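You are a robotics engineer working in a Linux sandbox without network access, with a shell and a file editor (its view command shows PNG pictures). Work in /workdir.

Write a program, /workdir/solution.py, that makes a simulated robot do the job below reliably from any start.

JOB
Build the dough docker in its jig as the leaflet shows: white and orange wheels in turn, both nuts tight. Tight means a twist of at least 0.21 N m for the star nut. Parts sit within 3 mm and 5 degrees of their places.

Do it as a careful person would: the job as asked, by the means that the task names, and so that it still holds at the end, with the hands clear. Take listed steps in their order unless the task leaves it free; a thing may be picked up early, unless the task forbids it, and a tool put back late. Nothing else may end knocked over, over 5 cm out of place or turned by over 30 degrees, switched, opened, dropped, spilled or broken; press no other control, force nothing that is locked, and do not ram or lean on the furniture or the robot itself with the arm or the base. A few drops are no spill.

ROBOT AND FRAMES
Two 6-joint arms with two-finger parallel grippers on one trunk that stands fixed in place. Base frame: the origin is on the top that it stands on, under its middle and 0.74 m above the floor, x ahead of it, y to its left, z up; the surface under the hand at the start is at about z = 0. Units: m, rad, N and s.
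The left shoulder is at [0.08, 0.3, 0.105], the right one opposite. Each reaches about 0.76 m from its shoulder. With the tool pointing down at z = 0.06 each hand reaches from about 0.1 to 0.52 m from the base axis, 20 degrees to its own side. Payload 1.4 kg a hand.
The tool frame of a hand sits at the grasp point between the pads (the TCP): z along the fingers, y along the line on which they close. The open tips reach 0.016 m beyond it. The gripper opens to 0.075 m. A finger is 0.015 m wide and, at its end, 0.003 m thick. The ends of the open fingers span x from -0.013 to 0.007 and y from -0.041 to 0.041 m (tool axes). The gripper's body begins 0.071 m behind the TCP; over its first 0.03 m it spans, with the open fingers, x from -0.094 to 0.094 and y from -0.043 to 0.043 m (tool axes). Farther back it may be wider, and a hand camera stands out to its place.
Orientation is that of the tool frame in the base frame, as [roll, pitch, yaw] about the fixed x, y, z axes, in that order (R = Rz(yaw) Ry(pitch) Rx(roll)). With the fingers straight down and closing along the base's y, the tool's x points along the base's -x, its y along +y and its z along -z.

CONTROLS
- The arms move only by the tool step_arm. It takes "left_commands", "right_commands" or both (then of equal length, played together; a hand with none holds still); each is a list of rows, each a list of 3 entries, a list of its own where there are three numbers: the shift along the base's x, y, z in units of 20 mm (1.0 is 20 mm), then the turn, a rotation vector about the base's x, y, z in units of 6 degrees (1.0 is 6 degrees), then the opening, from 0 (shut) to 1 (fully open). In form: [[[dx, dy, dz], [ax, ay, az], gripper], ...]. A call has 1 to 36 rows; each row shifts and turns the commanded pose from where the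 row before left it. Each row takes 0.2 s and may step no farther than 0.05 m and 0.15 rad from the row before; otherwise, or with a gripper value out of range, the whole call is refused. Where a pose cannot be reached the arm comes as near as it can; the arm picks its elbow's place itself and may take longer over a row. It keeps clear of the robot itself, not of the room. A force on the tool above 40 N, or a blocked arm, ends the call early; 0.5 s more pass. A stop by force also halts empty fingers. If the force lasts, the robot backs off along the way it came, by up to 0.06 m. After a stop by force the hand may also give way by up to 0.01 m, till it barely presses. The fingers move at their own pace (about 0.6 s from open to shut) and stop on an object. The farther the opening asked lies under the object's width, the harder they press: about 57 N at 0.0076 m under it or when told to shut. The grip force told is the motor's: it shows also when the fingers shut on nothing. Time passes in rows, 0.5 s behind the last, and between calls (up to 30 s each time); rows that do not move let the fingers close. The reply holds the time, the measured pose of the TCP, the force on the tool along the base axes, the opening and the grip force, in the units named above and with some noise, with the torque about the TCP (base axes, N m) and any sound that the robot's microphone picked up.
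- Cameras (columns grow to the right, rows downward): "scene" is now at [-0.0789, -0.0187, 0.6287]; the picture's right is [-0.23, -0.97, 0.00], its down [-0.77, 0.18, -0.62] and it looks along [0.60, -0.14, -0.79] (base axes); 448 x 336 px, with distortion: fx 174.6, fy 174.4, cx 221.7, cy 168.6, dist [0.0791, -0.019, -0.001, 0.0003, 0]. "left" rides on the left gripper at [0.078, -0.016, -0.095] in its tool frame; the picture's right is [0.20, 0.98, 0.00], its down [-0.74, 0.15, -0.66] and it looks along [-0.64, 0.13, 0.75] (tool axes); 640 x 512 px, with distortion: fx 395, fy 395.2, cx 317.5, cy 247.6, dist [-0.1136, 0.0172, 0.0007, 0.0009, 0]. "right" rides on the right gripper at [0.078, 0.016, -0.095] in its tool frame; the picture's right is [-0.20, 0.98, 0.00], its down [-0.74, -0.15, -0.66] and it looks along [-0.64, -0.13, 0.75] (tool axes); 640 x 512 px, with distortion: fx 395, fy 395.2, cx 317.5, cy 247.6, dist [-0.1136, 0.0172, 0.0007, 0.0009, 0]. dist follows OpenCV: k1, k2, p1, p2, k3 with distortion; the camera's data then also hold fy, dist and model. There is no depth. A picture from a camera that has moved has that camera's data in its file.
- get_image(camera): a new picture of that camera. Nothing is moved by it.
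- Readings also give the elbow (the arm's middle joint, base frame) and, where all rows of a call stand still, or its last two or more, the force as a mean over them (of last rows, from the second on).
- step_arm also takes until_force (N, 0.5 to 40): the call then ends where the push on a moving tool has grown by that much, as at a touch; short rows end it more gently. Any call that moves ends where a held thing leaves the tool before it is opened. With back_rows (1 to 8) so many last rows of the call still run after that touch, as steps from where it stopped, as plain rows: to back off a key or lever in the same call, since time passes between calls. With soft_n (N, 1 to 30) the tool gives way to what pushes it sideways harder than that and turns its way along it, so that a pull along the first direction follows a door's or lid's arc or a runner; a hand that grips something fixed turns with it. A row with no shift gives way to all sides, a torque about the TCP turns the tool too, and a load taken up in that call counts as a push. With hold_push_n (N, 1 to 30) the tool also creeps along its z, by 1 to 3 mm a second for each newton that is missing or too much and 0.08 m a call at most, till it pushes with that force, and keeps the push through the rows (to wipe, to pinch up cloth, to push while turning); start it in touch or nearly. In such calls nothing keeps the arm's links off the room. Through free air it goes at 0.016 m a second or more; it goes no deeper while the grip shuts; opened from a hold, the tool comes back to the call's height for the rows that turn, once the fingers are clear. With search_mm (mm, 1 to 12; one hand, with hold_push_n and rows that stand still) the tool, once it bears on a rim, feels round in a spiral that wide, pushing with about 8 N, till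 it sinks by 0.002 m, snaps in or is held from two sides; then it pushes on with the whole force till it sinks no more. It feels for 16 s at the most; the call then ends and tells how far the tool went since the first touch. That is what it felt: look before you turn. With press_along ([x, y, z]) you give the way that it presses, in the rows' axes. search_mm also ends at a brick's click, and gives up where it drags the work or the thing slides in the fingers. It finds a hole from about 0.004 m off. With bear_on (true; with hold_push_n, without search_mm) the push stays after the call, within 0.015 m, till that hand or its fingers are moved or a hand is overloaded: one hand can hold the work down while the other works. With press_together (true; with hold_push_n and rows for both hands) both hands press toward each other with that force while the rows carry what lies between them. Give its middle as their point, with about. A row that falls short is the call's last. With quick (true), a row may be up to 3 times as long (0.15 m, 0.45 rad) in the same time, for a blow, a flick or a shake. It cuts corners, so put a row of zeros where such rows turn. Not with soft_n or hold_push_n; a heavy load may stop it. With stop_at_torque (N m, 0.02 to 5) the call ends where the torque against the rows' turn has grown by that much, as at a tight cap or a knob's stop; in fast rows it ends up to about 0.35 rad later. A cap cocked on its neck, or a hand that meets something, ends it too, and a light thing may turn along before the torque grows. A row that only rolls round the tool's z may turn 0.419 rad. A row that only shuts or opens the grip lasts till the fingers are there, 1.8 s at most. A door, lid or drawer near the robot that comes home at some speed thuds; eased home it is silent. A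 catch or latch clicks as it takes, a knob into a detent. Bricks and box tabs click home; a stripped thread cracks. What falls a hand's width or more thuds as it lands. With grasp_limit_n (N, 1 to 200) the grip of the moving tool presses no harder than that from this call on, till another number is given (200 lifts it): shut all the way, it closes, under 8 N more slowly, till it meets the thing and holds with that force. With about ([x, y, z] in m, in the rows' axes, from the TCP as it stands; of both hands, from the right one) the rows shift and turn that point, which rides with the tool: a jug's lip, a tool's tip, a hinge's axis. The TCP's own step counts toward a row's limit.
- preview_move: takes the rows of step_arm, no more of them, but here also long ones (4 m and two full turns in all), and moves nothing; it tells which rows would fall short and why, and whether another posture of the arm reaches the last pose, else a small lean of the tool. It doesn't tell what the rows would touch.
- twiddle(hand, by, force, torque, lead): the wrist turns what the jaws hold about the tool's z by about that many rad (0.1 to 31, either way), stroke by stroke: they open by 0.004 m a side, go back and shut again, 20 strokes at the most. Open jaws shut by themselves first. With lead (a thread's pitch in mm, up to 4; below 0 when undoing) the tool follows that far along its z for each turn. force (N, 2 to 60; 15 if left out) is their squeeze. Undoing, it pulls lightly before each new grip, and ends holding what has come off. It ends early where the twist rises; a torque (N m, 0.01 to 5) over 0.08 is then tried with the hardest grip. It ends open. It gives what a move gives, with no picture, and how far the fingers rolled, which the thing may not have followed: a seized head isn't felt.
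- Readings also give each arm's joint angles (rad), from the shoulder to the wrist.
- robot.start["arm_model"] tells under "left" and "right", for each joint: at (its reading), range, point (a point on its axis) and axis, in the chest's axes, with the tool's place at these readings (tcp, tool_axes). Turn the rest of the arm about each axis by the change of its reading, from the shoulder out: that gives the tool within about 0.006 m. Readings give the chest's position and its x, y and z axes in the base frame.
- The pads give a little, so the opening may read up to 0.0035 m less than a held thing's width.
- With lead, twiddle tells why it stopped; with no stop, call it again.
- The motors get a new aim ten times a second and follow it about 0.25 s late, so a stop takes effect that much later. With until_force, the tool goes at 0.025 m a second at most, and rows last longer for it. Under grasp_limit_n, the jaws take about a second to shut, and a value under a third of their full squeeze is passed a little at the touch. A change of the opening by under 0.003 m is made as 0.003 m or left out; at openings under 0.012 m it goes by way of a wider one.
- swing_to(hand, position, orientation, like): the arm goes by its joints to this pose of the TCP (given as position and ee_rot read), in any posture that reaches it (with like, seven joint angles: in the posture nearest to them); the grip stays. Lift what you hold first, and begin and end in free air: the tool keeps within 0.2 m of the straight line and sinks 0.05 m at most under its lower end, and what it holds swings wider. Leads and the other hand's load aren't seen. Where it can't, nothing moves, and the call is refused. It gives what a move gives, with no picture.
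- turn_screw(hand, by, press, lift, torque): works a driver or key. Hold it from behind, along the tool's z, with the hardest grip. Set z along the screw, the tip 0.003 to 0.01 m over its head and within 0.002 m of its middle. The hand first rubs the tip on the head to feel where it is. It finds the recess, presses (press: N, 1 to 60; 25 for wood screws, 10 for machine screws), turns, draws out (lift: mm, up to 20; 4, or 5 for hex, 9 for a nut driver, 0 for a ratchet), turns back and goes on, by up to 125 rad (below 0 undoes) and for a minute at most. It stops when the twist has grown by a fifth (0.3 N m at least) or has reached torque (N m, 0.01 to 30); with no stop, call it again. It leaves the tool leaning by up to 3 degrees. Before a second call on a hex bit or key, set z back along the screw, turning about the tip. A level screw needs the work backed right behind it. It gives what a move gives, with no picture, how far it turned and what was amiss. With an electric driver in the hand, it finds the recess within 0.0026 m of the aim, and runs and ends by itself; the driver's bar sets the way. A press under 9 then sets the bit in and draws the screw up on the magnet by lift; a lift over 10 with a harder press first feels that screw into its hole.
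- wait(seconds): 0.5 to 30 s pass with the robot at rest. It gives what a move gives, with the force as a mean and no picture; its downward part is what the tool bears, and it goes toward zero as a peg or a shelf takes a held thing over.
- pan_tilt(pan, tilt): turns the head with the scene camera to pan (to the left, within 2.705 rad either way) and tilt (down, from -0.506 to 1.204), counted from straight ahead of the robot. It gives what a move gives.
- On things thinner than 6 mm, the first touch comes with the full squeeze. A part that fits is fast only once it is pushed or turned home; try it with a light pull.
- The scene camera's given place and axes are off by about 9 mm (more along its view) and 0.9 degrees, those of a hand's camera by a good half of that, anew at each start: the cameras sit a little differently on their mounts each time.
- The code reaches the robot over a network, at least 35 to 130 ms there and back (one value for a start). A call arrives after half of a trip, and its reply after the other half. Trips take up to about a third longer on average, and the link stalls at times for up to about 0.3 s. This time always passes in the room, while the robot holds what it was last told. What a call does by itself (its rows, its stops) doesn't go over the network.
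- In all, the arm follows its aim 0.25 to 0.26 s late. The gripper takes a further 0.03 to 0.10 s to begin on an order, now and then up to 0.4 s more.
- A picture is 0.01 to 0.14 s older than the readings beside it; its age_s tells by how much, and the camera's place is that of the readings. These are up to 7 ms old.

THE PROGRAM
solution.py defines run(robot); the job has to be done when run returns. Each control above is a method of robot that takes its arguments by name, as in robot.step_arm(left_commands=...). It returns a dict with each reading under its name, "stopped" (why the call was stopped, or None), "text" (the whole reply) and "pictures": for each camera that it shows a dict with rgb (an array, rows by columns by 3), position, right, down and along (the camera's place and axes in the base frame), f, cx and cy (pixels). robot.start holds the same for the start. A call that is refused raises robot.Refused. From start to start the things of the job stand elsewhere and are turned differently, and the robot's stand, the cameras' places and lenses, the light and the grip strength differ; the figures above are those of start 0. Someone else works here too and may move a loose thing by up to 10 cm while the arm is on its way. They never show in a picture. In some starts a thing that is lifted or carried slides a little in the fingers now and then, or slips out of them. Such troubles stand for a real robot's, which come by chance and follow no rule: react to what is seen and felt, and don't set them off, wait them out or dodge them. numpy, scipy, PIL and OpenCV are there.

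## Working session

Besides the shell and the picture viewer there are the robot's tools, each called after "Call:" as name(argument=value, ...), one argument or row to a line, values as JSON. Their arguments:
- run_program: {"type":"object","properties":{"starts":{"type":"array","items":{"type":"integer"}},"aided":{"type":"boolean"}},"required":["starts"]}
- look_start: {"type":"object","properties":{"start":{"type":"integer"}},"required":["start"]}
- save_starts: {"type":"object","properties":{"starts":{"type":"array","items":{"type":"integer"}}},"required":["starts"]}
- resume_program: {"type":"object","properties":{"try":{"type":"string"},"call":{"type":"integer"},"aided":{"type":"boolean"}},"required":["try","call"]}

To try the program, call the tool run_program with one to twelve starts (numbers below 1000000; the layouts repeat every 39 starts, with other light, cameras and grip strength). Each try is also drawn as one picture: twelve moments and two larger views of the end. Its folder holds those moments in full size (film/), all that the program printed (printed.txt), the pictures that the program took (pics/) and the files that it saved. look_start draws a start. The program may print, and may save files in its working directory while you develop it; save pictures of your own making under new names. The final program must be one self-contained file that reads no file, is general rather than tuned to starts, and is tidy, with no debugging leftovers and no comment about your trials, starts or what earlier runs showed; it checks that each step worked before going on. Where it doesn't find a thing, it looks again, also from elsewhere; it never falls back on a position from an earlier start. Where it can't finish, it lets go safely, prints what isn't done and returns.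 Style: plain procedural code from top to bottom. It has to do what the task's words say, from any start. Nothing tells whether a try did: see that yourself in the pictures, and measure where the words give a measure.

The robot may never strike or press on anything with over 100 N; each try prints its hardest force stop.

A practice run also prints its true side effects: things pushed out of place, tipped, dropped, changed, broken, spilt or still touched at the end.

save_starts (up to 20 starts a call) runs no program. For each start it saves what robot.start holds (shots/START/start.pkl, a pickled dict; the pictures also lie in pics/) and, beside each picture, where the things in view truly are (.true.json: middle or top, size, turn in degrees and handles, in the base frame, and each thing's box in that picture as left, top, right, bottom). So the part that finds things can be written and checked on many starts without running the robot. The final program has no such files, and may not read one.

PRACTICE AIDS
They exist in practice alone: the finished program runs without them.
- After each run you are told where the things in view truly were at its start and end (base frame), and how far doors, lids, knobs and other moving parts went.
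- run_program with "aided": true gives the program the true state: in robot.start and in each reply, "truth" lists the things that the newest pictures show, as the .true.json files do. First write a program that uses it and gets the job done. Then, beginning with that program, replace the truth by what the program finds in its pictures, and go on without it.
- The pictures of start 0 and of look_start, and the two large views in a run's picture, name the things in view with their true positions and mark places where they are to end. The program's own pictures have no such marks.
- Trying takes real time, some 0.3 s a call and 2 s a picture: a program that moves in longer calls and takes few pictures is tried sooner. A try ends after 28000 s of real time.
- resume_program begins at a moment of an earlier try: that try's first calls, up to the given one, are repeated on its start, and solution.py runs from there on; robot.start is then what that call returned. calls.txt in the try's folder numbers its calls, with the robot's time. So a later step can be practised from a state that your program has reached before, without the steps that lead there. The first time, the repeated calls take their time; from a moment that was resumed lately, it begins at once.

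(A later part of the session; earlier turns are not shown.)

```bash
cd /workdir; ls; ls dev runs
```

```text
dev
pics
runs
shots
solution.py
start0
dev:
ba1.py
ba2.py
ba3.py
ba4.py
gen1.py
kin.py
lib0.py
lib1.py
m.png
m2.png
meas.py
meas2.py
mont.py
obs1.pkl
obs2.pkl
obs3.pkl
ov.py
ov0.png
ov1.png
poses.txt
tab.py
vis.py

runs:
002_start1
004_start3
005_start3
006_start3
007_start3
```

```bash
cd /workdir; cat dev/lib1.py; echo ------; cat dev/kin.py; echo -----; cat dev/vis.py; echo -----; cat dev/mont.py; echo ----; cat dev/meas.py
```

```text
import numpy as np, cv2, pickle, time
from scipy.spatial.transform import Rotation as Rot
def rpy(r): return Rot.from_euler('xyz', r).as_matrix()
DOWN=np.diag([-1.,1,-1])
def Rz(a): return Rot.from_rotvec([0,0,a]).as_matrix()
def Ry(a): return Rot.from_rotvec([0,a,0]).as_matrix()
def Rx(a): return Rot.from_rotvec([a,0,0]).as_matrix()
S={}; CMD={}; LOG=[]; MOV=[]
def upd(r):
    S['r']=r
    MOV.append(dict(read={k:v for k,v in r.items() if k not in('pictures','truth','text','arm_model')},cmd=dict(CMD)))
    return r
def pose(h):
    r=S['r']; return np.array(r[h+'_position']), rpy(r[h+'_ee_rot'])
def init(robot):
    S['r']=robot.start
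    for h in('left','right'): CMD[h]=pose(h)
    upd(robot.start)
def move(robot,h,p,R,g=1.0,step=0.03,still=0,**kw):
    p0,R0=CMD[h]
    d=np.array(p)-p0; w=Rot.from_matrix(R@R0.T).as_rotvec()
    n=int(max(1,np.ceil(np.linalg.norm(d)/step),np.ceil(np.linalg.norm(w)/0.13)))
    rows=[[(d/n/0.02).tolist(),(w/n/np.radians(6)).tolist(),g]]*n+[[[0,0,0],[0,0,0],g]]*still
    CMD[h]=(np.array(p,float),R)
    for i in range(0,len(rows),36):
        r=upd(robot.step_arm(**{h+'_commands':rows[i:i+36]},**kw))
        bad=[l for l in r['text'].split('\n') if 'reach' in l]
        if bad or r['stopped']:
            print(h,np.round(p,3),bad,r['stopped']); CMD[h]=pose(h); break
    return r
def snap(robot,h,tag=''):
    r=robot.get_image(camera=h)
    LOG.append(dict(h=h,tag=tag,pic=r['pictures'][h],truth=r.get('truth'),cmd=dict(CMD),read={k:v for k,v in S['r'].items() if k not in('pictures','truth')}))
    return r
def save(robot):
    pickle.dump(dict(log=LOG,mov=MOV,model=robot.start['arm_model']),open('log.pkl','wb'))
def tool(h,p,tilt,yaw=0,roll=0,side=0):
    az=np.arctan2(p[1]-(0.3 if h=='left' else -0.3),p[0]-0.06)
    return Rz(az+np.radians(yaw))@Ry(-np.radians(tilt))@Rx(np.radians(side))@DOWN@Rz(np.radians(roll))
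def go(robot,h,p,tilt,yaw=0,roll=0,g=1.0,side=0):
    return move(robot,h,p,tool(h,p,tilt,yaw,roll,side),g,still=3)
------
import numpy as np, pickle
from scipy.spatial.transform import Rotation as Rot
from scipy.optimize import least_squares
IDX=[0,1,3,4,5,6]
def rot(a,t):
    a=a/np.linalg.norm(a); K=np.array([[0,-a[2],a[1]],[a[2],0,-a[0]],[-a[1],a[0],0]])
    return np.eye(3)+np.sin(t)*K+(1-np.cos(t))*K@K
def fk(m,q,full=False):
    R=np.eye(3); t=np.zeros(3); pts=[];axs=[]
    for k,i in enumerate(IDX):
        a=np.array(m['axis'][i]); p=np.array(m['point'][i])
        pts.append(R@p+t+[0,0,0.105]); axs.append(R@a)
        r=rot(a,q[k]-m['at'][i]); t=R@(p-r@p)+t; R=R@r
    P=R@np.array(m['tcp'])+t+[0,0,0.105]; RR=R@np.array(m['tool_axes']).T
    return (P,RR,np.array(pts),np.array(axs)) if full else (P,RR)
def ik(m,p,R,q0=None):
    lo=np.array([m['range'][i][0] for i in IDX]); hi=np.array([m['range'][i][1] for i in IDX])
    q=np.array([m['at'][i] for i in IDX]) if q0 is None else np.array(q0)
    for it in range(60):
        P,RR,pts,axs=fk(m,q,True)
        e=np.r_[p-P,0.2*Rot.from_matrix(R@RR.T).as_rotvec()]
        if np.linalg.norm(e)<1e-5: break
        J=np.vstack([np.cross(axs,P-pts).T,0.2*axs.T])
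        dq=np.linalg.solve(J.T@J+1e-5*np.eye(6),J.T@e); q=q+dq*min(1,0.4/np.abs(dq).max())
    return q,np.linalg.norm(e),np.minimum(q-lo,hi-q)
if __name__=='__main__':
    d=pickle.load(open('shots/3/start.pkl','rb')); m=d['arm_model']['left']
    np.set_printoptions(precision=3,suppress=True,linewidth=200)
    for h in ('left','right'):
      P,RR,pts,axs=fk(d['arm_model'][h],np.array([0,0,np.pi/2,0,np.pi/2,0]),True); print(P,RR,pts,axs,sep='\n')
    DOWN=np.diag([-1.,1,-1])
    for tilt in (0,10,20,30,45,60,90):
        print('tilt',tilt,' r:',np.arange(0.1,0.66,0.05))
        for z in (0.0,0.03,0.06,0.1,0.14,0.16,0.18,0.2,0.22,0.26,0.3):
            row=[]
            for r in np.arange(0.1,0.66,0.05):
                q,e,mg=ik(m,np.array([0.06+r,0.3,z]),rot(np.array([0,1.,0]),-np.radians(tilt))@DOWN)
                row.append('  --  ' if e>1e-3 else '%5.2f%d'%(mg.min(),mg.argmin()))
            print('%.2f'%z,' '.join(row))
-----
import numpy as np, cv2, pickle
from scipy.spatial.transform import Rotation as Rot
def K(p): return np.array([[p['f'],0,p['cx']],[0,p['fy'],p['cy']],[0,0,1]])
def campose(p):
    R=np.array([p['right'],p['down'],p['along']]).T
    u,s,v=np.linalg.svd(R); return u@v,np.array(p['position'])
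def projc(p,X):
    X=np.asarray(X,float); x=X[...,0]/X[...,2]; y=X[...,1]/X[...,2]; r=x*x+y*y
    k1,k2,p1,p2,k3=p['dist']; d=1+k1*r+k2*r*r
    return np.stack([p['f']*(x*d+2*p1*x*y+p2*(r+2*x*x))+p['cx'],p['fy']*(y*d+p1*(r+2*y*y)+2*p2*x*y)+p['cy']],-1)
def proj(p,X,cam=None):
    R,t=cam or campose(p); return projc(p,(np.asarray(X)-t)@R)
def rays(p,uv):
    n=cv2.undistortPointsIter(np.asarray(uv,float).reshape(-1,1,2),K(p),np.array(p['dist']),None,None,(3,30,1e-9))[:,0]
    return np.c_[n,np.ones(len(n))]
def onplane(p,uv,z,cam=None):
    R,t=cam or campose(p); d=rays(p,uv)@R.T; return t+d*((z-t[2])/d[:,2])[:,None]
def crop(im,uv,r=30,s=8):
    M=np.array([[s,0,-(uv[0]-r)*s],[0,s,-(uv[1]-r)*s]],float)
    return cv2.warpAffine(im,M,(2*r*s,2*r*s),flags=cv2.INTER_CUBIC)
def grid(ims,c):
    ims=list(ims)
    while len(ims)%c: ims.append(np.zeros_like(ims[0]))
    return np.vstack([np.hstack(ims[i:i+c]) for i in range(0,len(ims),c)])
def wr(n,im): cv2.imwrite(n,np.ascontiguousarray(im[:,:,::-1]))
def screws(rgb):
    g=rgb.astype(np.float32); b=cv2.GaussianBlur(g[:,:,2],(0,0),0.6)
    bg=cv2.medianBlur(rgb[:,:,2],31).astype(np.float32)
    m=(b>bg*1.55+8).astype(np.uint8)
    n,lab,st,ce=cv2.connectedComponentsWithStats(m); out=[]
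    for i in range(1,n):
        x,y,w,h,a=st[i]
        if a<15 or a>700 or a<0.55*w*h or max(w,h)>2.5*min(w,h) or x<2 or y<2 or x+w>638 or y+h>510: continue
        mm=(lab==i).astype(np.uint8); ring=(cv2.dilate(mm,np.ones((9,9)))-cv2.dilate(mm,np.ones((5,5))))>0
        c=np.median(g[ring],0)
        if c[0]>1.15*c[1] and c[0]>1.2*c[2] and c[0]<130 and (g[ring][:,0]>1.1*g[ring][:,2]).mean()>0.9: out.append((*ce[i],a))
    return np.array(out).reshape(-1,3)
-----
import sys,cv2,numpy as np
# usage: mont.py out cols scale flip files...
out,cols,sc,flip=sys.argv[1],int(sys.argv[2]),float(sys.argv[3]),int(sys.argv[4])
ims=[]
for f in sys.argv[5:]:
    im=cv2.imread(f)
    if flip: im=im[::-1,::-1].copy()
    im=cv2.resize(im,None,fx=sc,fy=sc,interpolation=cv2.INTER_CUBIC if sc>1 else cv2.INTER_AREA)
    cv2.putText(im,'/'.join(f.split('/')[-3::2])[:-4],(3,14),0,0.45,(0,255,255),1); ims.append(im)
H=max(i.shape[0] for i in ims);W=max(i.shape[1] for i in ims)
ims=[cv2.copyMakeBorder(i,0,H-i.shape[0],0,W-i.shape[1],cv2.BORDER_CONSTANT) for i in ims]
while len(ims)%cols: ims.append(np.zeros_like(ims[0]))
cv2.imwrite(out,np.vstack([np.hstack(ims[i:i+cols]) for i in range(0,len(ims),cols)]))
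----
import sys; sys.path.insert(0,'dev')
from vis import *; from kin import *
from scipy.optimize import least_squares
np.set_printoptions(precision=2,suppress=True,linewidth=200)
obs,x0,cams=pickle.load(open('dev/obs2.pkl','rb'))
m=pickle.load(open('runs/007_start3/log.pkl','rb'))['model']['left']
truth=pickle.load(open('runs/007_start3/log.pkl','rb'))['log'][0]['truth']
def seg(a,b,n,trim=0.12):
    a,b=np.array(a,float),np.array(b,float); t=np.linspace(trim,1-trim,n)[:,None]; return np.c_[a+(b-a)*t,np.tile((b-a)/np.linalg.norm(b-a),(n,1))]
def circ(c,r,n):
    a=np.arange(n)*2*np.pi/n; return np.c_[c[0]+r*np.cos(a),c[1]+r*np.sin(a),np.full(n,c[2]),-np.sin(a),np.cos(a),0*a]
def rect(cx,cy,l,w,z,nl,nw,trim=0.12):
    P=[(cx-l/2,cy-w/2,z),(cx+l/2,cy-w/2,z),(cx+l/2,cy+w/2,z),(cx-l/2,cy+w/2,z)]
    return np.vstack([seg(P[i],P[(i+1)%4],(nl,nw)[i%2],trim) for i in range(4)])
def cone(a,b,r0,r1,eye,n):
    a,b=np.array(a,float),np.array(b,float); s=np.cross(b-a,eye-(a+b)/2); s/=np.linalg.norm(s)
    return np.vstack([seg(a+k*s*r0,b+k*s*r1,n,0) for k in(-1,1)])
G=dict(L=196,W=96,H=19,sx=85.3,sy=36,sr=4,sz=1.4,p1=-58.3,p2=-3.4,ps=15.2,f0=73,f1=88.2,fw=39.6,hub=15,bore=4.6,pr0=2.6,pr1=1.6,hp=27.5,hr=4.7,aL=82,aW=24,n0=14.9,n1=1.0,nh=4)
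def shape(k,g,eye):
    if k=='jig':
        E=[rect(0,0,g['L'],g['W'],g['H'],24,12,0.04),rect(g['p1'],0,g['ps'],g['ps'],g['H'],4,4,.2),rect(g['p2'],0,g['ps'],g['ps'],g['H'],4,4,.2)]
        E+=[circ((a*g['sx'],b*g['sy'],g['H']+g['sz']),g['sr'],10) for a in(-1,1) for b in(-1,1)]
        E+=[seg((g[f],b*g['fw']/2,30),(g[f],b*g['fw']/2,60),6) for f in('f0','f1') for b in(-1,1)]
    if k=='pin wheel':
        E=[circ((0,0,22),g['hub'],24),circ((0,0,21),g['bore'],12)]
        for i in range(10):
            d=np.array([np.cos(i*np.pi/5),np.sin(i*np.pi/5),0]); E.append(cone(d*19+[0,0,11],d*26+[0,0,11],g['pr0'],g['pr1'],eye,3))
    if k=='side arm':
        E=[rect(0,0,g['aL'],g['aW'],8,12,4),circ((g['hp'],0,8),g['hr'],12),circ((-g['hp'],0,8),g['hr'],12)]
    if k=='star nut':
        a=np.arange(36)*np.pi/18; r=g['n0']+g['n1']*np.cos(6*a); P=np.c_[r*np.cos(a),r*np.sin(a),0*a+16]; T=np.roll(P,-1,0)-np.roll(P,1,0)
        E=[np.c_[P,T/np.linalg.norm(T,axis=1)[:,None]],circ((0,0,16),g['nh'],12)]
    E=np.vstack(E); E[:,:3]/=1000; return E
def find(p,uv,n,r):
    F=p.setdefault('F',cv2.GaussianBlur(p['rgb'].astype(np.float32),(0,0),0.6))
    k=np.arange(-r,r+0.01,0.5); t=np.c_[-n[:,1],n[:,0]]; pr=0
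    for s in(-1,0,1):
        U=(uv[:,None]+k[None,:,None]*n[:,None]+s*t[:,None]).astype(np.float32); pr=pr+cv2.remap(F,U[...,0],U[...,1],cv2.INTER_LINEAR)/3
    d=np.linalg.norm(pr[:,2:]-pr[:,:-2],axis=2); k=k[1:-1]; i=np.clip(d.argmax(1),1,len(k)-2); j=np.arange(len(d))
    a,b,c=d[j,i-1],d[j,i],d[j,i+1]; ok=(b>=a)&(b>=c)&(b>6)
    return k[i]+0.5*np.clip(0.5*(a-c)/(a-2*b+c-1e-9),-1,1),ok
def fmask(p):
    rgb=cv2.GaussianBlur(p['rgb'],(0,0),1.5).astype(float); g=((rgb.max(2)<95)&(rgb[...,0]<1.22*rgb[...,1])&(rgb[...,2]<1.3*rgb[...,0])).astype(np.uint8)
    n,lab=cv2.connectedComponents(cv2.morphologyEx(g,cv2.MORPH_OPEN,np.ones((3,3)))); return cv2.dilate(np.isin(lab,[l for l in np.unique(lab[480:]) if l]).astype(np.uint8),np.ones((9,9)))
things=[('jig',[0.372,0.0,0.015])]+[(t['name'],[t['centre'][0],t['centre'][1],np.radians(t['yaw'])]) for t in truth if t['name'] in('pin wheel','side arm','star nut') and abs(t['centre'][1])<0.25]
def Rz(a): return Rot.from_rotvec([0,0,a]).as_matrix()
if __name__=='__main__':
    for k in (15,29,30,31):
        o=obs[k]; p=o['p']
        for n,ps in things[1:]:
            z={'pin wheel':22,'side arm':8,'star nut':16}[n]/1000
            u=proj(p,[[ps[0],ps[1],z]],cams[k])[0]
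            if 20<u[0]<620 and 20<u[1]<250: print(k,n,np.array(ps[:2])*1000,u)
    ims=[]
    for k in (15,30):
        im=obs[k]['p']['rgb'].copy()
        for n,ps in things[1:]:
            z={'pin wheel':22,'side arm':8,'star nut':16}[n]/1000
            cv2.circle(im,tuple(proj(obs[k]['p'],[[ps[0],ps[1],z]],cams[k])[0].astype(int)),3,(255,0,255),-1)
        ims.append(im)
    wr('dev/m.png',grid(ims,2))
```

View /workdir/start0/pics/000_scene.png

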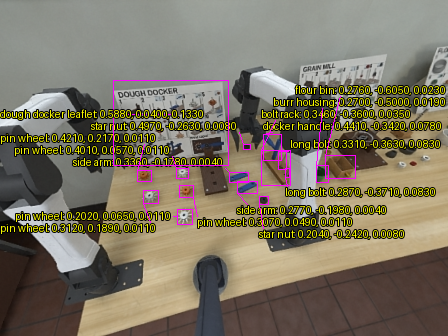

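```bash
cd /workdir; cat dev/tab.py; python3 dev/tab.py | cut -c1-260; ls runs/007_start3 runs/007_start3/pics | head -60
```

```text
import pickle, json, numpy as np, cv2, glob
for s in range(40):
    d=pickle.load(open(f'shots/{s}/start.pkl','rb'))
    th={}
    for f in glob.glob(f'shots/{s}/pics/*.true.json'):
        for t in json.load(open(f))['things']:
            th[(t['name'],tuple(t['centre']))]=t
    print('==',s,d.get('head pan, tilt'),np.round(d['left_position'],2),np.round(d['right_position'],2))
    names={}
    for (n,c),t in th.items(): names.setdefault(n,[]).append(t)
    for n in sorted(names):
        if n in('long bolt','side arm','pin wheel','star nut','docker handle','bolt rack','dough docker leaflet') or 'jig' in n:
            print('  ',n,' '.join('(%.3f %.3f %d)'%(t['centre'][0],t['centre'][1],t['yaw']) for t in names[n]))
    print('   other',[n for n in names if n not in ('long bolt','side arm','pin wheel','star nut','docker handle','bolt rack','dough docker leaflet')][:0])
== 0 [-0.227, 0.904] [0.4  0.29 0.12] [ 0.39 -0.22  0.12]
   bolt rack (0.346 -0.360 -80)
   docker handle (0.441 -0.342 -80)
   dough docker leaflet (0.588 0.040 -91)
   long bolt (0.287 -0.371 -80) (0.331 -0.363 -80)
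   pin wheel (0.202 0.065 21) (0.307 0.049 106) (0.401 0.057 -79) (0.421 0.217 -129) (0.312 0.189 168)
   side arm (0.336 -0.178 -81) (0.277 -0.198 106)
   star nut (0.204 -0.242 -34) (0.497 -0.263 146)
   other []
== 1 None [0.4  0.29 0.12] [ 0.39 -0.22  0.13]
   bolt rack (0.325 -0.205 -90)
   docker handle (0.422 -0.205 -90)
   long bolt (0.265 -0.205 -90) (0.310 -0.205 -90)
   pin wheel (0.164 0.191 -109) (0.421 0.327 100) (0.366 0.154 117) (0.458 0.190 4)
   side arm (0.234 0.020 -61) (0.267 -0.081 28)
   star nut (0.454 -0.084 141) (0.524 -0.291 97)
   other []
== 2 None [0.19 0.63 0.11] [ 0.4  -0.29  0.12]
   docker handle (0.364 0.189 -77)
   long bolt (0.211 0.154 -77) (0.255 0.164 -77)
   pin wheel (0.125 0.384 74) (0.199 0.726 -120) (0.510 0.658 -133) (0.220 0.436 -96) (0.404 0.564 69)
   side arm (0.260 0.325 -101) (0.470 0.099 5)
   star nut (0.270 0.526 22) (0.311 0.635 23)
   other []
== 3 None [0.4  0.29 0.12] [ 0.4  -0.29  0.12]
   bolt rack (0.343 -0.199 -96)
   docker handle (0.439 -0.209 -96)
   long bolt (0.283 -0.194 -96) (0.328 -0.198 -96)
   pin wheel (0.150 0.093 -151) (0.202 -0.003 -69) (0.348 0.201 -120) (0.382 0.361 -29) (0.266 0.112 3)
   side arm (0.448 0.145 -102) (0.477 -0.127 -66)
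   star nut (0.211 -0.198 159) (0.402 -0.073 -102)
   other []
== 4 None [0.19 0.63 0.11] [ 0.4  -0.29  0.12]
   bolt rack (0.240 0.101 -86)
   docker handle (0.337 0.107 -87)
   long bolt (0.180 0.097 -86) (0.225 0.100 -86)
   pin wheel (0.165 0.357 -32) (0.273 0.561 -39) (0.522 0.599 -121) (0.398 0.499 -153)
   side arm (0.428 0.169 -24) (0.490 0.041 -132)
   star nut (0.443 0.238 -35) (0.261 0.457 175)
   other []
== 5 None [0.4  0.29 0.12] [ 0.4  -0.29  0.12]
   docker handle (0.398 0.083 -92)
   dough docker leaflet (0.632 0.335 -88)
   long bolt (0.241 0.089 -92) (0.286 0.087 -92)
   pin wheel (0.159 0.464 128) (0.187 0.655 125) (0.419 0.524 158) (0.194 0.223 -40) (0.423 0.186 -124)
   side arm (0.532 -0.014 77)
   star nut (0.118 0.081 -78) (0.236 0.337 84)
   other []
== 6 None [0.4  0.29 0.11] [ 0.4  -0.29  0.12]
   docker handle (0.365 0.093 -80)
   dough docker leaflet (0.590 0.371 -86)
   long bolt (0.210 0.066 -80) (0.254 0.074 -80)
   pin wheel (0.181 0.581 66) (0.259 0.192 -112) (0.427 0.500 -23) (0.243 0.454 128) (0.336 0.621 169)
   side arm (0.358 0.248 -2) (0.406 0.419 -2)
   star nut (0.348 0.496 171) (0.432 0.157 -63)
   other []
== 7 None [0.19 0.63 0.11] [ 0.4  -0.29  0.12]
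   docker handle (0.286 0.083 -117)
   long bolt (0.146 0.155 -117) (0.186 0.135 -117)
   pin wheel (0.395 0.613 -82) (0.165 0.400 51) (0.231 0.308 -163) (0.285 0.478 63) (0.453 0.517 -39)
   side arm (0.358 0.205 -114) (0.459 0.173 141)
   star nut (0.249 0.237 -69) (0.485 -0.017 -9)
   other []
== 8 None [0.4  0.29 0.12] [ 0.4  -0.29  0.12]
   docker handle (0.429 0.068 -85)
   long bolt (0.272 0.054 -85) (0.317 0.058 -85)
   pin wheel (0.130 0.447 -43) (0.311 0.456 -180) (0.414 0.545 -168) (0.116 0.578 -107) (0.415 0.444 160)
   side arm (0.188 0.303 4) (0.248 0.194 -127)
   star nut (0.459 0.156 161) (0.316 0.534 -69)
   other []
== 9 None [0.4  0.29 0.12] [ 0.4  -0.29  0.12]
   docker handle (0.402 0.101 -82)
   long bolt (0.246 0.080 -82) (0.291 0.086 -82)
   pin wheel (0.179 0.586 38) (0.184 0.315 77) (0.446 0.624 -84) (0.325 0.446 96) (0.445 0.464 138)
   side arm (0.380 0.216 -157) (0.168 0.183 9)
   star nut (0.162 0.041 -62) (0.435 0.014 149)
   other []
== 10 None [0.4  0.29 0.12] [ 0.39 -0.22  0.12]
   bolt rack (0.371 -0.342 -99)
   docker handle (0.467 -0.357 -99)
   dough docker leaflet (0.634 -0.070 -90)
   long bolt (0.312 -0.332 -99) (0.356 -0.339 -99)
   pin wheel (0.241 -0.161 46) (0.227 -0.054 -55) (0.317 0.196 161) (0.420 0.048 132) (0.154 0.108 -142)
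   side arm (0.389 -0.211 46) (0.220 -0.394 -56)
   star nut (0.312 0.075 97) (0.465 -0.190 -122)
   other []
== 11 None [0.4  0.29 0.12] [ 0.4  -0.29  0.12]
   bolt rack (0.310 -0.196 -88)
   docker handle (0.407 -0.192 -88)
   long bolt (0.250 -0.198 -88) (0.295 -0.196 -88)
   pin wheel (0.183 0.209 -2) (0.262 0.143 -176) (0.336 0.294 7) (0.217 0.047 117) (0.428 0.171 -65)
   side arm (0.175 -0.073 99) (0.278 -0.290 -20)
   star nut (0.251 -0.051 73) (0.374 -0.114 -140)
   other []
== 12 None [0.4  0.29 0.11] [ 0.4  -0.29  0.12]
   dough docker leaflet (0.624 0.322 -89)
   long bolt (0.177 0.167 -99) (0.221 0.160 -99)
   pin wheel (0.212 0.279 -80) (0.251 0.639 139) (0.123 0.438 -106) (0.296 0.474 -37) (0.437 0.526 36)
   side arm (0.394 0.234 108) (0.461 0.210 100)
   star nut (0.438 0.435 23) (0.237 0.071 34)
   other []
== 13 None [0.19 0.63 0.11] [ 0.4  -0.29  0.12]
   docker handle (0.356 0.216 -79)
   long bolt (0.202 0.186 -79) (0.246 0.194 -79)
   pin wheel (0.249 0.609 -166) (0.205 0.474 -55) (0.362 0.559 -88) (0.194 0.381 -63) (0.411 0.672 63)
   side arm (0.346 0.090 -27) (0.472 0.266 119)
   star nut (0.438 0.517 142) (0.469 0.344 -24)
   other []
== 14 None [0.19 0.63 0.1 ] [ 0.4  -0.29  0.12]
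   docker handle (0.341 0.090 -80)
   long bolt (0.186 0.063 -80) (0.230 0.070 -80)
   pin wheel (0.373 0.231 -167) (0.206 0.543 173) (0.442 0.580 -17) (0.297 0.538 108) (0.457 0.481 -69)
   side arm (0.193 0.420 119) (0.277 0.174 148)
   star nut (0.302 0.436 -126) (0.376 0.453 32)
   other []
== 15 None [0.19 0.63 0.11] [ 0.4  -0.29  0.12]
   docker handle (0.320 0.149 -116)
   long bolt (0.179 0.218 -116) (0.220 0.198 -116)
   pin wheel (0.184 0.440 161) (0.133 0.597 92) (0.444 0.552 -42) (0.328 0.437 114) (0.344 0.594 -108)
   side arm (0.382 0.220 -4) (0.490 0.405 108)
   star nut (0.500 0.231 -164) (0.276 0.076 -180)
   other []
== 16 None [0.4  0.29 0.12] [ 0.4  -0.29  0.12]
   bolt rack (0.352 -0.203 -106)
   docker handle (0.446 -0.229 -106)
   long bolt (0.294 -0.187 -106) (0.338 -0.199 -106)
   pin wheel (0.141 -0.104 -62) (0.132 0.080 -10) (0.406 0.051 -169) (0.475 0.138 -121)
   side arm (0.195 -0.296 100) (0.229 -0.042 -94)
   star nut (0.493 -0.161 -20) (0.430 -0.355 -179)
   other []
== 17 None [0.19 0.63 0.11] [ 0.4  -0.29  0.12]
   docker handle (0.402 0.098 -79)
   long bolt (0.247 0.068 -79) (0.292 0.077 -79)
   pin wheel (0.243 0.455 21) (0.340 0.471 -97) (0.373 0.598 108) (0.405 0.206 28) (0.434 0.510 -27)
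   side arm (0.215 0.232 168) (0.534 0.023 -2)
   star nut (0.488 0.217 -116) (0.296 0.220 -73)
   other []
== 18 None [0.4  0.29 0.12] [ 0.4  -0.29  0.12]
   bolt rack (0.225 -0.110 -95)
   docker handle (0.322 -0.118 -95)
   dough docker leaflet (0.634 0.030 -90)
   long bolt (0.165 -0.106 -95) (0.210 -0.109 -95)
   pin wheel (0.240 0.086 127) (0.170 0.297 -168) (0.389 0.232 150) (0.476 0.176 -5) (0.295 0.227 39)
   side arm (0.516 -0.265 -114)
   star nut (0.147 0.055 126)
   other []
== 19 None [0.4  0.29 0.12] [ 0.4  -0.29  0.12]
   bolt rack (0.243 -0.150 -110)
   docker handle (0.334 -0.184 -110)
   long bolt (0.187 -0.130 -110) (0.229 -0.145 -110)
   pin wheel (0.161 0.210 11) (0.194 0.045 -176) (0.435 0.309 -129) (0.334 0.108 -123)
   side arm (0.435 -0.088 127) (0.560 -0.279 -142)
   star nut (0.243 0.136 -81) (0.426 0.118 -110)
   other []
== 20 None [0.4  0.29 0.12] [ 0.4  -0.29  0.12]
   long bolt (0.196 0.117 -97) (0.240 0.111 -97)
   pin wheel (0.309 0.466 79) (0.269 0.589 -111) (0.449 0.536 -14) (0.163 0.459 5) (0.439 0.439 145)
   side arm (0.204 0.234 37) (0.352 0.012 3)
   star nut (0.485 0.150 92) (0.194 0.026 71)
   other []
== 21 None [0.4  0.29 0.12] [ 0.4  -0.29  0.12]
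   bolt rack (0.423 -0.226 -90)
   docker handle (0.520 -0.226 -90)
   long bolt (0.363 -0.226 -90) (0.408 -0.226 -90)
   pin wheel (0.261 0.144 169) (0.158 -0.056 -169) (0.356 0.298 -37) (0.333 -0.110 -101) (0.362 0.202 -30)
   side arm (0.472 -0.093 -23) (0.186 -0.146 38)
   star nut (0.220 -0.258 -126) (0.491 0.007 -104)
   other []
== 22 None [0.4  0.29 0.11] [ 0.4  -0.29  0.13]
   bolt rack (0.349 -0.203 -87)
   docker handle (0.446 -0.197 -87)
   dough docker leaflet (0.634 -0.070 -90)
   long bolt (0.289 -0.207 -87) (0.334 -0.204 -87)
   pin wheel (0.175 -0.053 65) (0.501 0.245 81) (0.333 0.219 -171)
   side arm (0.244 -0.302 169) (0.462 -0.339 29)
   star nut (0.090 -0.047 46) (0.394 0.150 -74)
   other []
== 23 None [0.19 0.63 0.11] [ 0.4  -0.29  0.12]
   docker handle (0.417 0.099 -90)
   long bolt (0.260 0.098 -90) (0.305 0.098 -90)
   pin wheel (0.415 0.544 -151) (0.260 0.648 90) (0.315 0.552 -97) (0.482 0.428 84)
   side arm (0.406 -0.011 160) (0.348 0.192 -145)
   star nut (0.240 0.420 -117) (0.193 0.278 -36)
   other []
== 24 None [0.4  0.29 0.11] [ 0.4  -0.29  0.12]
   bolt rack (0.334 -0.159 -85)
   docker handle (0.431 -0.152 -86)
   long bolt (0.274 -0.164 -85) (0.319 -0.160 -85)
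   pin wheel (0.240 0.128 80) (0.078 0.102 5) (0.380 0.267 29) (0.428 0.138 -60) (0.164 0.132 -89)
   side arm (0.329 -0.306 24) (0.475 -0.125 48)
   star nut (0.066 -0.137 -84) (0.202 -0.014 25)
   other []
== 25 None [0.39 0.22 0.12] [ 0.4  -0.29  0.12]
   bolt rack (0.229 0.202 -85)
   docker handle (0.326 0.211 -85)
   long bolt (0.169 0.197 -85) (0.214 0.201 -85)
   pin wheel (0.449 0.300 -169) (0.343 0.782 -68) (0.163 0.509 129)
   side arm (0.204 0.124 -172) (0.453 0.209 42)
   star nut (0.471 0.082 107) (0.260 0.330 -121)
   other []
== 26 None [0.4  0.29 0.12] [ 0.4  -0.29  0.12]
   bolt rack (0.294 -0.179 -80)
   docker handle (0.390 -0.163 -81)
   long bolt (0.235 -0.189 -80) (0.279 -0.181 -80)
   pin wheel (0.362 0.189 -16) (0.198 0.023 149) (0.273 0.303 19) (0.274 0.203 111) (0.442 -0.079 136)
   side arm (0.453 0.119 173) (0.260 -0.074 115)
   star nut (0.128 -0.075 133) (0.372 -0.280 55)
   other []
== 27 None [0.4  0.29 0.11] [ 0.4  -0.29  0.12]
   bolt rack (0.349 -0.220 -93)
   docker handle (0.446 -0.226 -93)
   long bolt (0.289 -0.217 -93) (0.334 -0.219 -93)
   pin wheel (0.240 -0.093 -152) (0.224 0.335 -108) (0.282 0.243 79) (0.459 0.122 25) (0.374 0.218 172)
   side arm (0.152 -0.034 111) (0.196 0.186 102)
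   star nut (0.214 0.007 -177)
   other []
== 28 None [0.4  0.29 0.12] [ 0.4  -0.29  0.12]
   bolt rack (0.322 0.184 -79)
   docker handle (0.417 0.202 -79)
   long bolt (0.263 0.172 -79) (0.307 0.181 -79)
   pin wheel (0.327 0.707 131) (0.287 0.571 138) (0.158 0.537 -85) (0.461 0.309 77) (0.441 0.667 -30)
   side arm (0.553 0.122 79) (0.465 0.571 106)
   star nut (0.216 0.370 116) (0.371 0.282 -5)
   other []
== 29 None [0.19 0.63 0.11] [ 0.4  -0.29  0.12]
   docker handle (0.429 0.076 -92)
   long bolt (0.272 0.081 -92) (0.317 0.079 -92)
   pin wheel (0.289 0.470 -81) (0.248 0.608 -97) (0.417 0.559 113) (0.165 0.381 -76) (0.401 0.455 3)
   side arm (0.157 0.265 -112) (0.283 0.198 76)
   star nut (0.496 0.279 -169) (0.368 0.200 66)
   other []
== 30 None [0.4  0.29 0.11] [ 0.4  -0.29  0.12]
   bolt rack (0.281 -0.172 -101)
   docker handle (0.376 -0.191 -101)
   long bolt (0.222 -0.161 -101) (0.266 -0.169 -101)
   pin wheel (0.316 0.242 -73) (0.311 0.321 -180) (0.424 0.172 -76) (0.527 0.299 105) (0.163 0.071 1)
   side arm (0.342 -0.309 11) (0.279 -0.081 12)
   star nut (0.414 -0.132 -4) (0.404 -0.071 -161)
   other []
== 31 None [0.4  0.29 0.11] [ 0.4  -0.29  0.13]
   bolt rack (0.264 -0.178 -105)
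   docker handle (0.358 -0.203 -105)
   long bolt (0.206 -0.163 -105) (0.249 -0.175 -105)
   pin wheel (0.200 0.093 -89) (0.477 0.292 -52) (0.177 0.013 -3) (0.289 0.302 71)
   side arm (0.370 -0.284 167) (0.468 -0.082 -101)
   star nut (0.331 -0.088 -97) (0.347 0.219 -88)
   other []
== 32 None [0.19 0.63 0.11] [ 0.4  -0.29  0.12]
   docker handle (0.467 0.062 -85)
   long bolt (0.311 0.048 -85) (0.355 0.052 -85)
   pin wheel (0.192 0.362 -173) (0.280 0.576 86) (0.391 0.638 110) (0.205 0.450 -132) (0.448 0.487 138)
   side arm (0.227 0.268 104) (0.197 0.096 6)
   star nut (0.464 0.406 -10) (0.355 0.466 14)
   other []
== 33 None [0.4  0.29 0.12] [ 0.4  -0.29  0.12]
   bolt rack (0.339 0.160 -104)
   docker handle (0.433 0.137 -104)
   long bolt (0.281 0.175 -104) (0.324 0.164 -104)
   pin wheel (0.202 0.431 -28) (0.302 0.571 35) (0.139 0.531 137) (0.337 0.695 -36) (0.402 0.575 -83)
   side arm (0.294 0.305 -108) (0.466 0.287 -98)
   star nut (0.186 0.211 149) (0.230 0.343 101)
   other []
== 34 None [0.4  0.29 0.12] [ 0.39 -0.22  0.12]
   bolt rack (0.351 -0.213 -89)
   docker handle (0.448 -0.213 -91)
   long bolt (0.291 -0.215 -89) (0.336 -0.214 -89)
   pin wheel (0.192 0.016 139) (0.207 0.117 101) (0.261 0.249 -100) (0.439 0.147 -144) (0.461 -0.061 61)
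   side arm (0.327 -0.081 -92) (0.154 -0.152 134)
   star nut (0.183 0.210 162) (0.223 -0.063 -142)
   other []
== 35 None [0.4  0.29 0.12] [ 0.4  -0.29  0.12]
   docker handle (0.317 0.167 -81)
   long bolt (0.162 0.141 -81) (0.207 0.148 -81)
   pin wheel (0.231 0.361 124) (0.193 0.457 149) (0.438 0.572 -134) (0.320 0.437 -3) (0.465 0.449 -152)
   side arm (0.181 0.271 168) (0.422 0.164 -92)
   star nut (0.484 0.147 -32) (0.262 0.261 26)
   other []
== 36 None [0.4  0.29 0.11] [ 0.4  -0.29  0.12]
   docker handle (0.328 0.074 -93)
   dough docker leaflet (0.632 0.332 -93)
   long bolt (0.171 0.081 -93) (0.216 0.079 -93)
   pin wheel (0.286 0.687 131) (0.185 0.581 153) (0.445 0.519 73)
   side arm (0.377 0.201 -174) (0.211 0.197 91)
   star nut (0.467 0.031 5) (0.275 0.177 -159)
   other []
== 37 None [0.19 0.63 0.11] [ 0.4  -0.29  0.12]
   docker handle (0.474 0.138 -115)
   long bolt (0.331 0.204 -115) (0.372 0.185 -115)
   pin wheel (0.136 0.562 -73) (0.199 0.691 156) (0.292 0.597 97) (0.378 0.515 -174) (0.207 0.465 49)
   side arm (0.434 0.606 103) (0.196 0.140 -104)
   star nut (0.460 0.518 -77) (0.153 0.336 -168)
   other []
== 38 None [0.19 0.63 0.11] [ 0.4  -0.29  0.12]
   docker handle (0.392 0.141 -110)
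   long bolt (0.244 0.193 -110) (0.286 0.178 -110)
   pin wheel (0.370 0.688 -87) (0.457 0.653 167) (0.289 0.682 -159) (0.310 0.589 -147) (0.215 0.570 76)
   side arm (0.454 0.240 -70) (0.190 0.450 144)
   star nut (0.463 0.545 83) (0.132 0.353 15)
   other []
== 39 None [0.4  0.29 0.12] [ 0.39 -0.22  0.12]
   bolt rack (0.346 -0.360 -80)
   docker handle (0.441 -0.342 -80)
   dough docker leaflet (0.588 0.040 -91)
   long bolt (0.287 -0.371 -80) (0.331 -0.363 -80)
   pin wheel (0.202 0.065 21) (0.307 0.049 106) (0.401 0.057 -79) (0.421 0.217 -129) (0.312 0.189 168)
   side arm (0.336 -0.178 -81) (0.277 -0.198 106)
   star nut (0.204 -0.242 -34) (0.497 -0.263 146)
   other []
runs/007_start3:
calls.txt
film
film.png
log.pkl
pics
printed.txt
solution.py

runs/007_start3/pics:
000_left.json
000_left.png
000_right.json
000_right.png
000_scene.json
000_scene.png
005_left.json
005_left.png
007_left.json
007_left.png
009_left.json
009_left.png
012_left.json
012_left.png
014_left.json
014_left.png
016_left.json
016_left.png
019_left.json
019_left.png
021_left.json
021_left.png
023_left.json
023_left.png
026_left.json
026_left.png
028_left.json
028_left.png
030_left.json
030_left.png
033_left.json
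033_left.png
035_left.json
035_left.png
037_left.json
037_left.png
040_left.json
040_left.png
042_left.json
042_left.png
044_left.json
044_left.png
047_left.json
047_left.png
049_left.json
049_left.png
051_left.json
051_left.png
054_left.json
054_left.png
```

```bash
cd /workdir; python3 dev/mont.py dev/m.png 3 0.8 1 $(ls runs/007_start3/pics/*left.png | sed -n '2p;8p;16p;22p;30p;36p')
```

```text
(no output)
```

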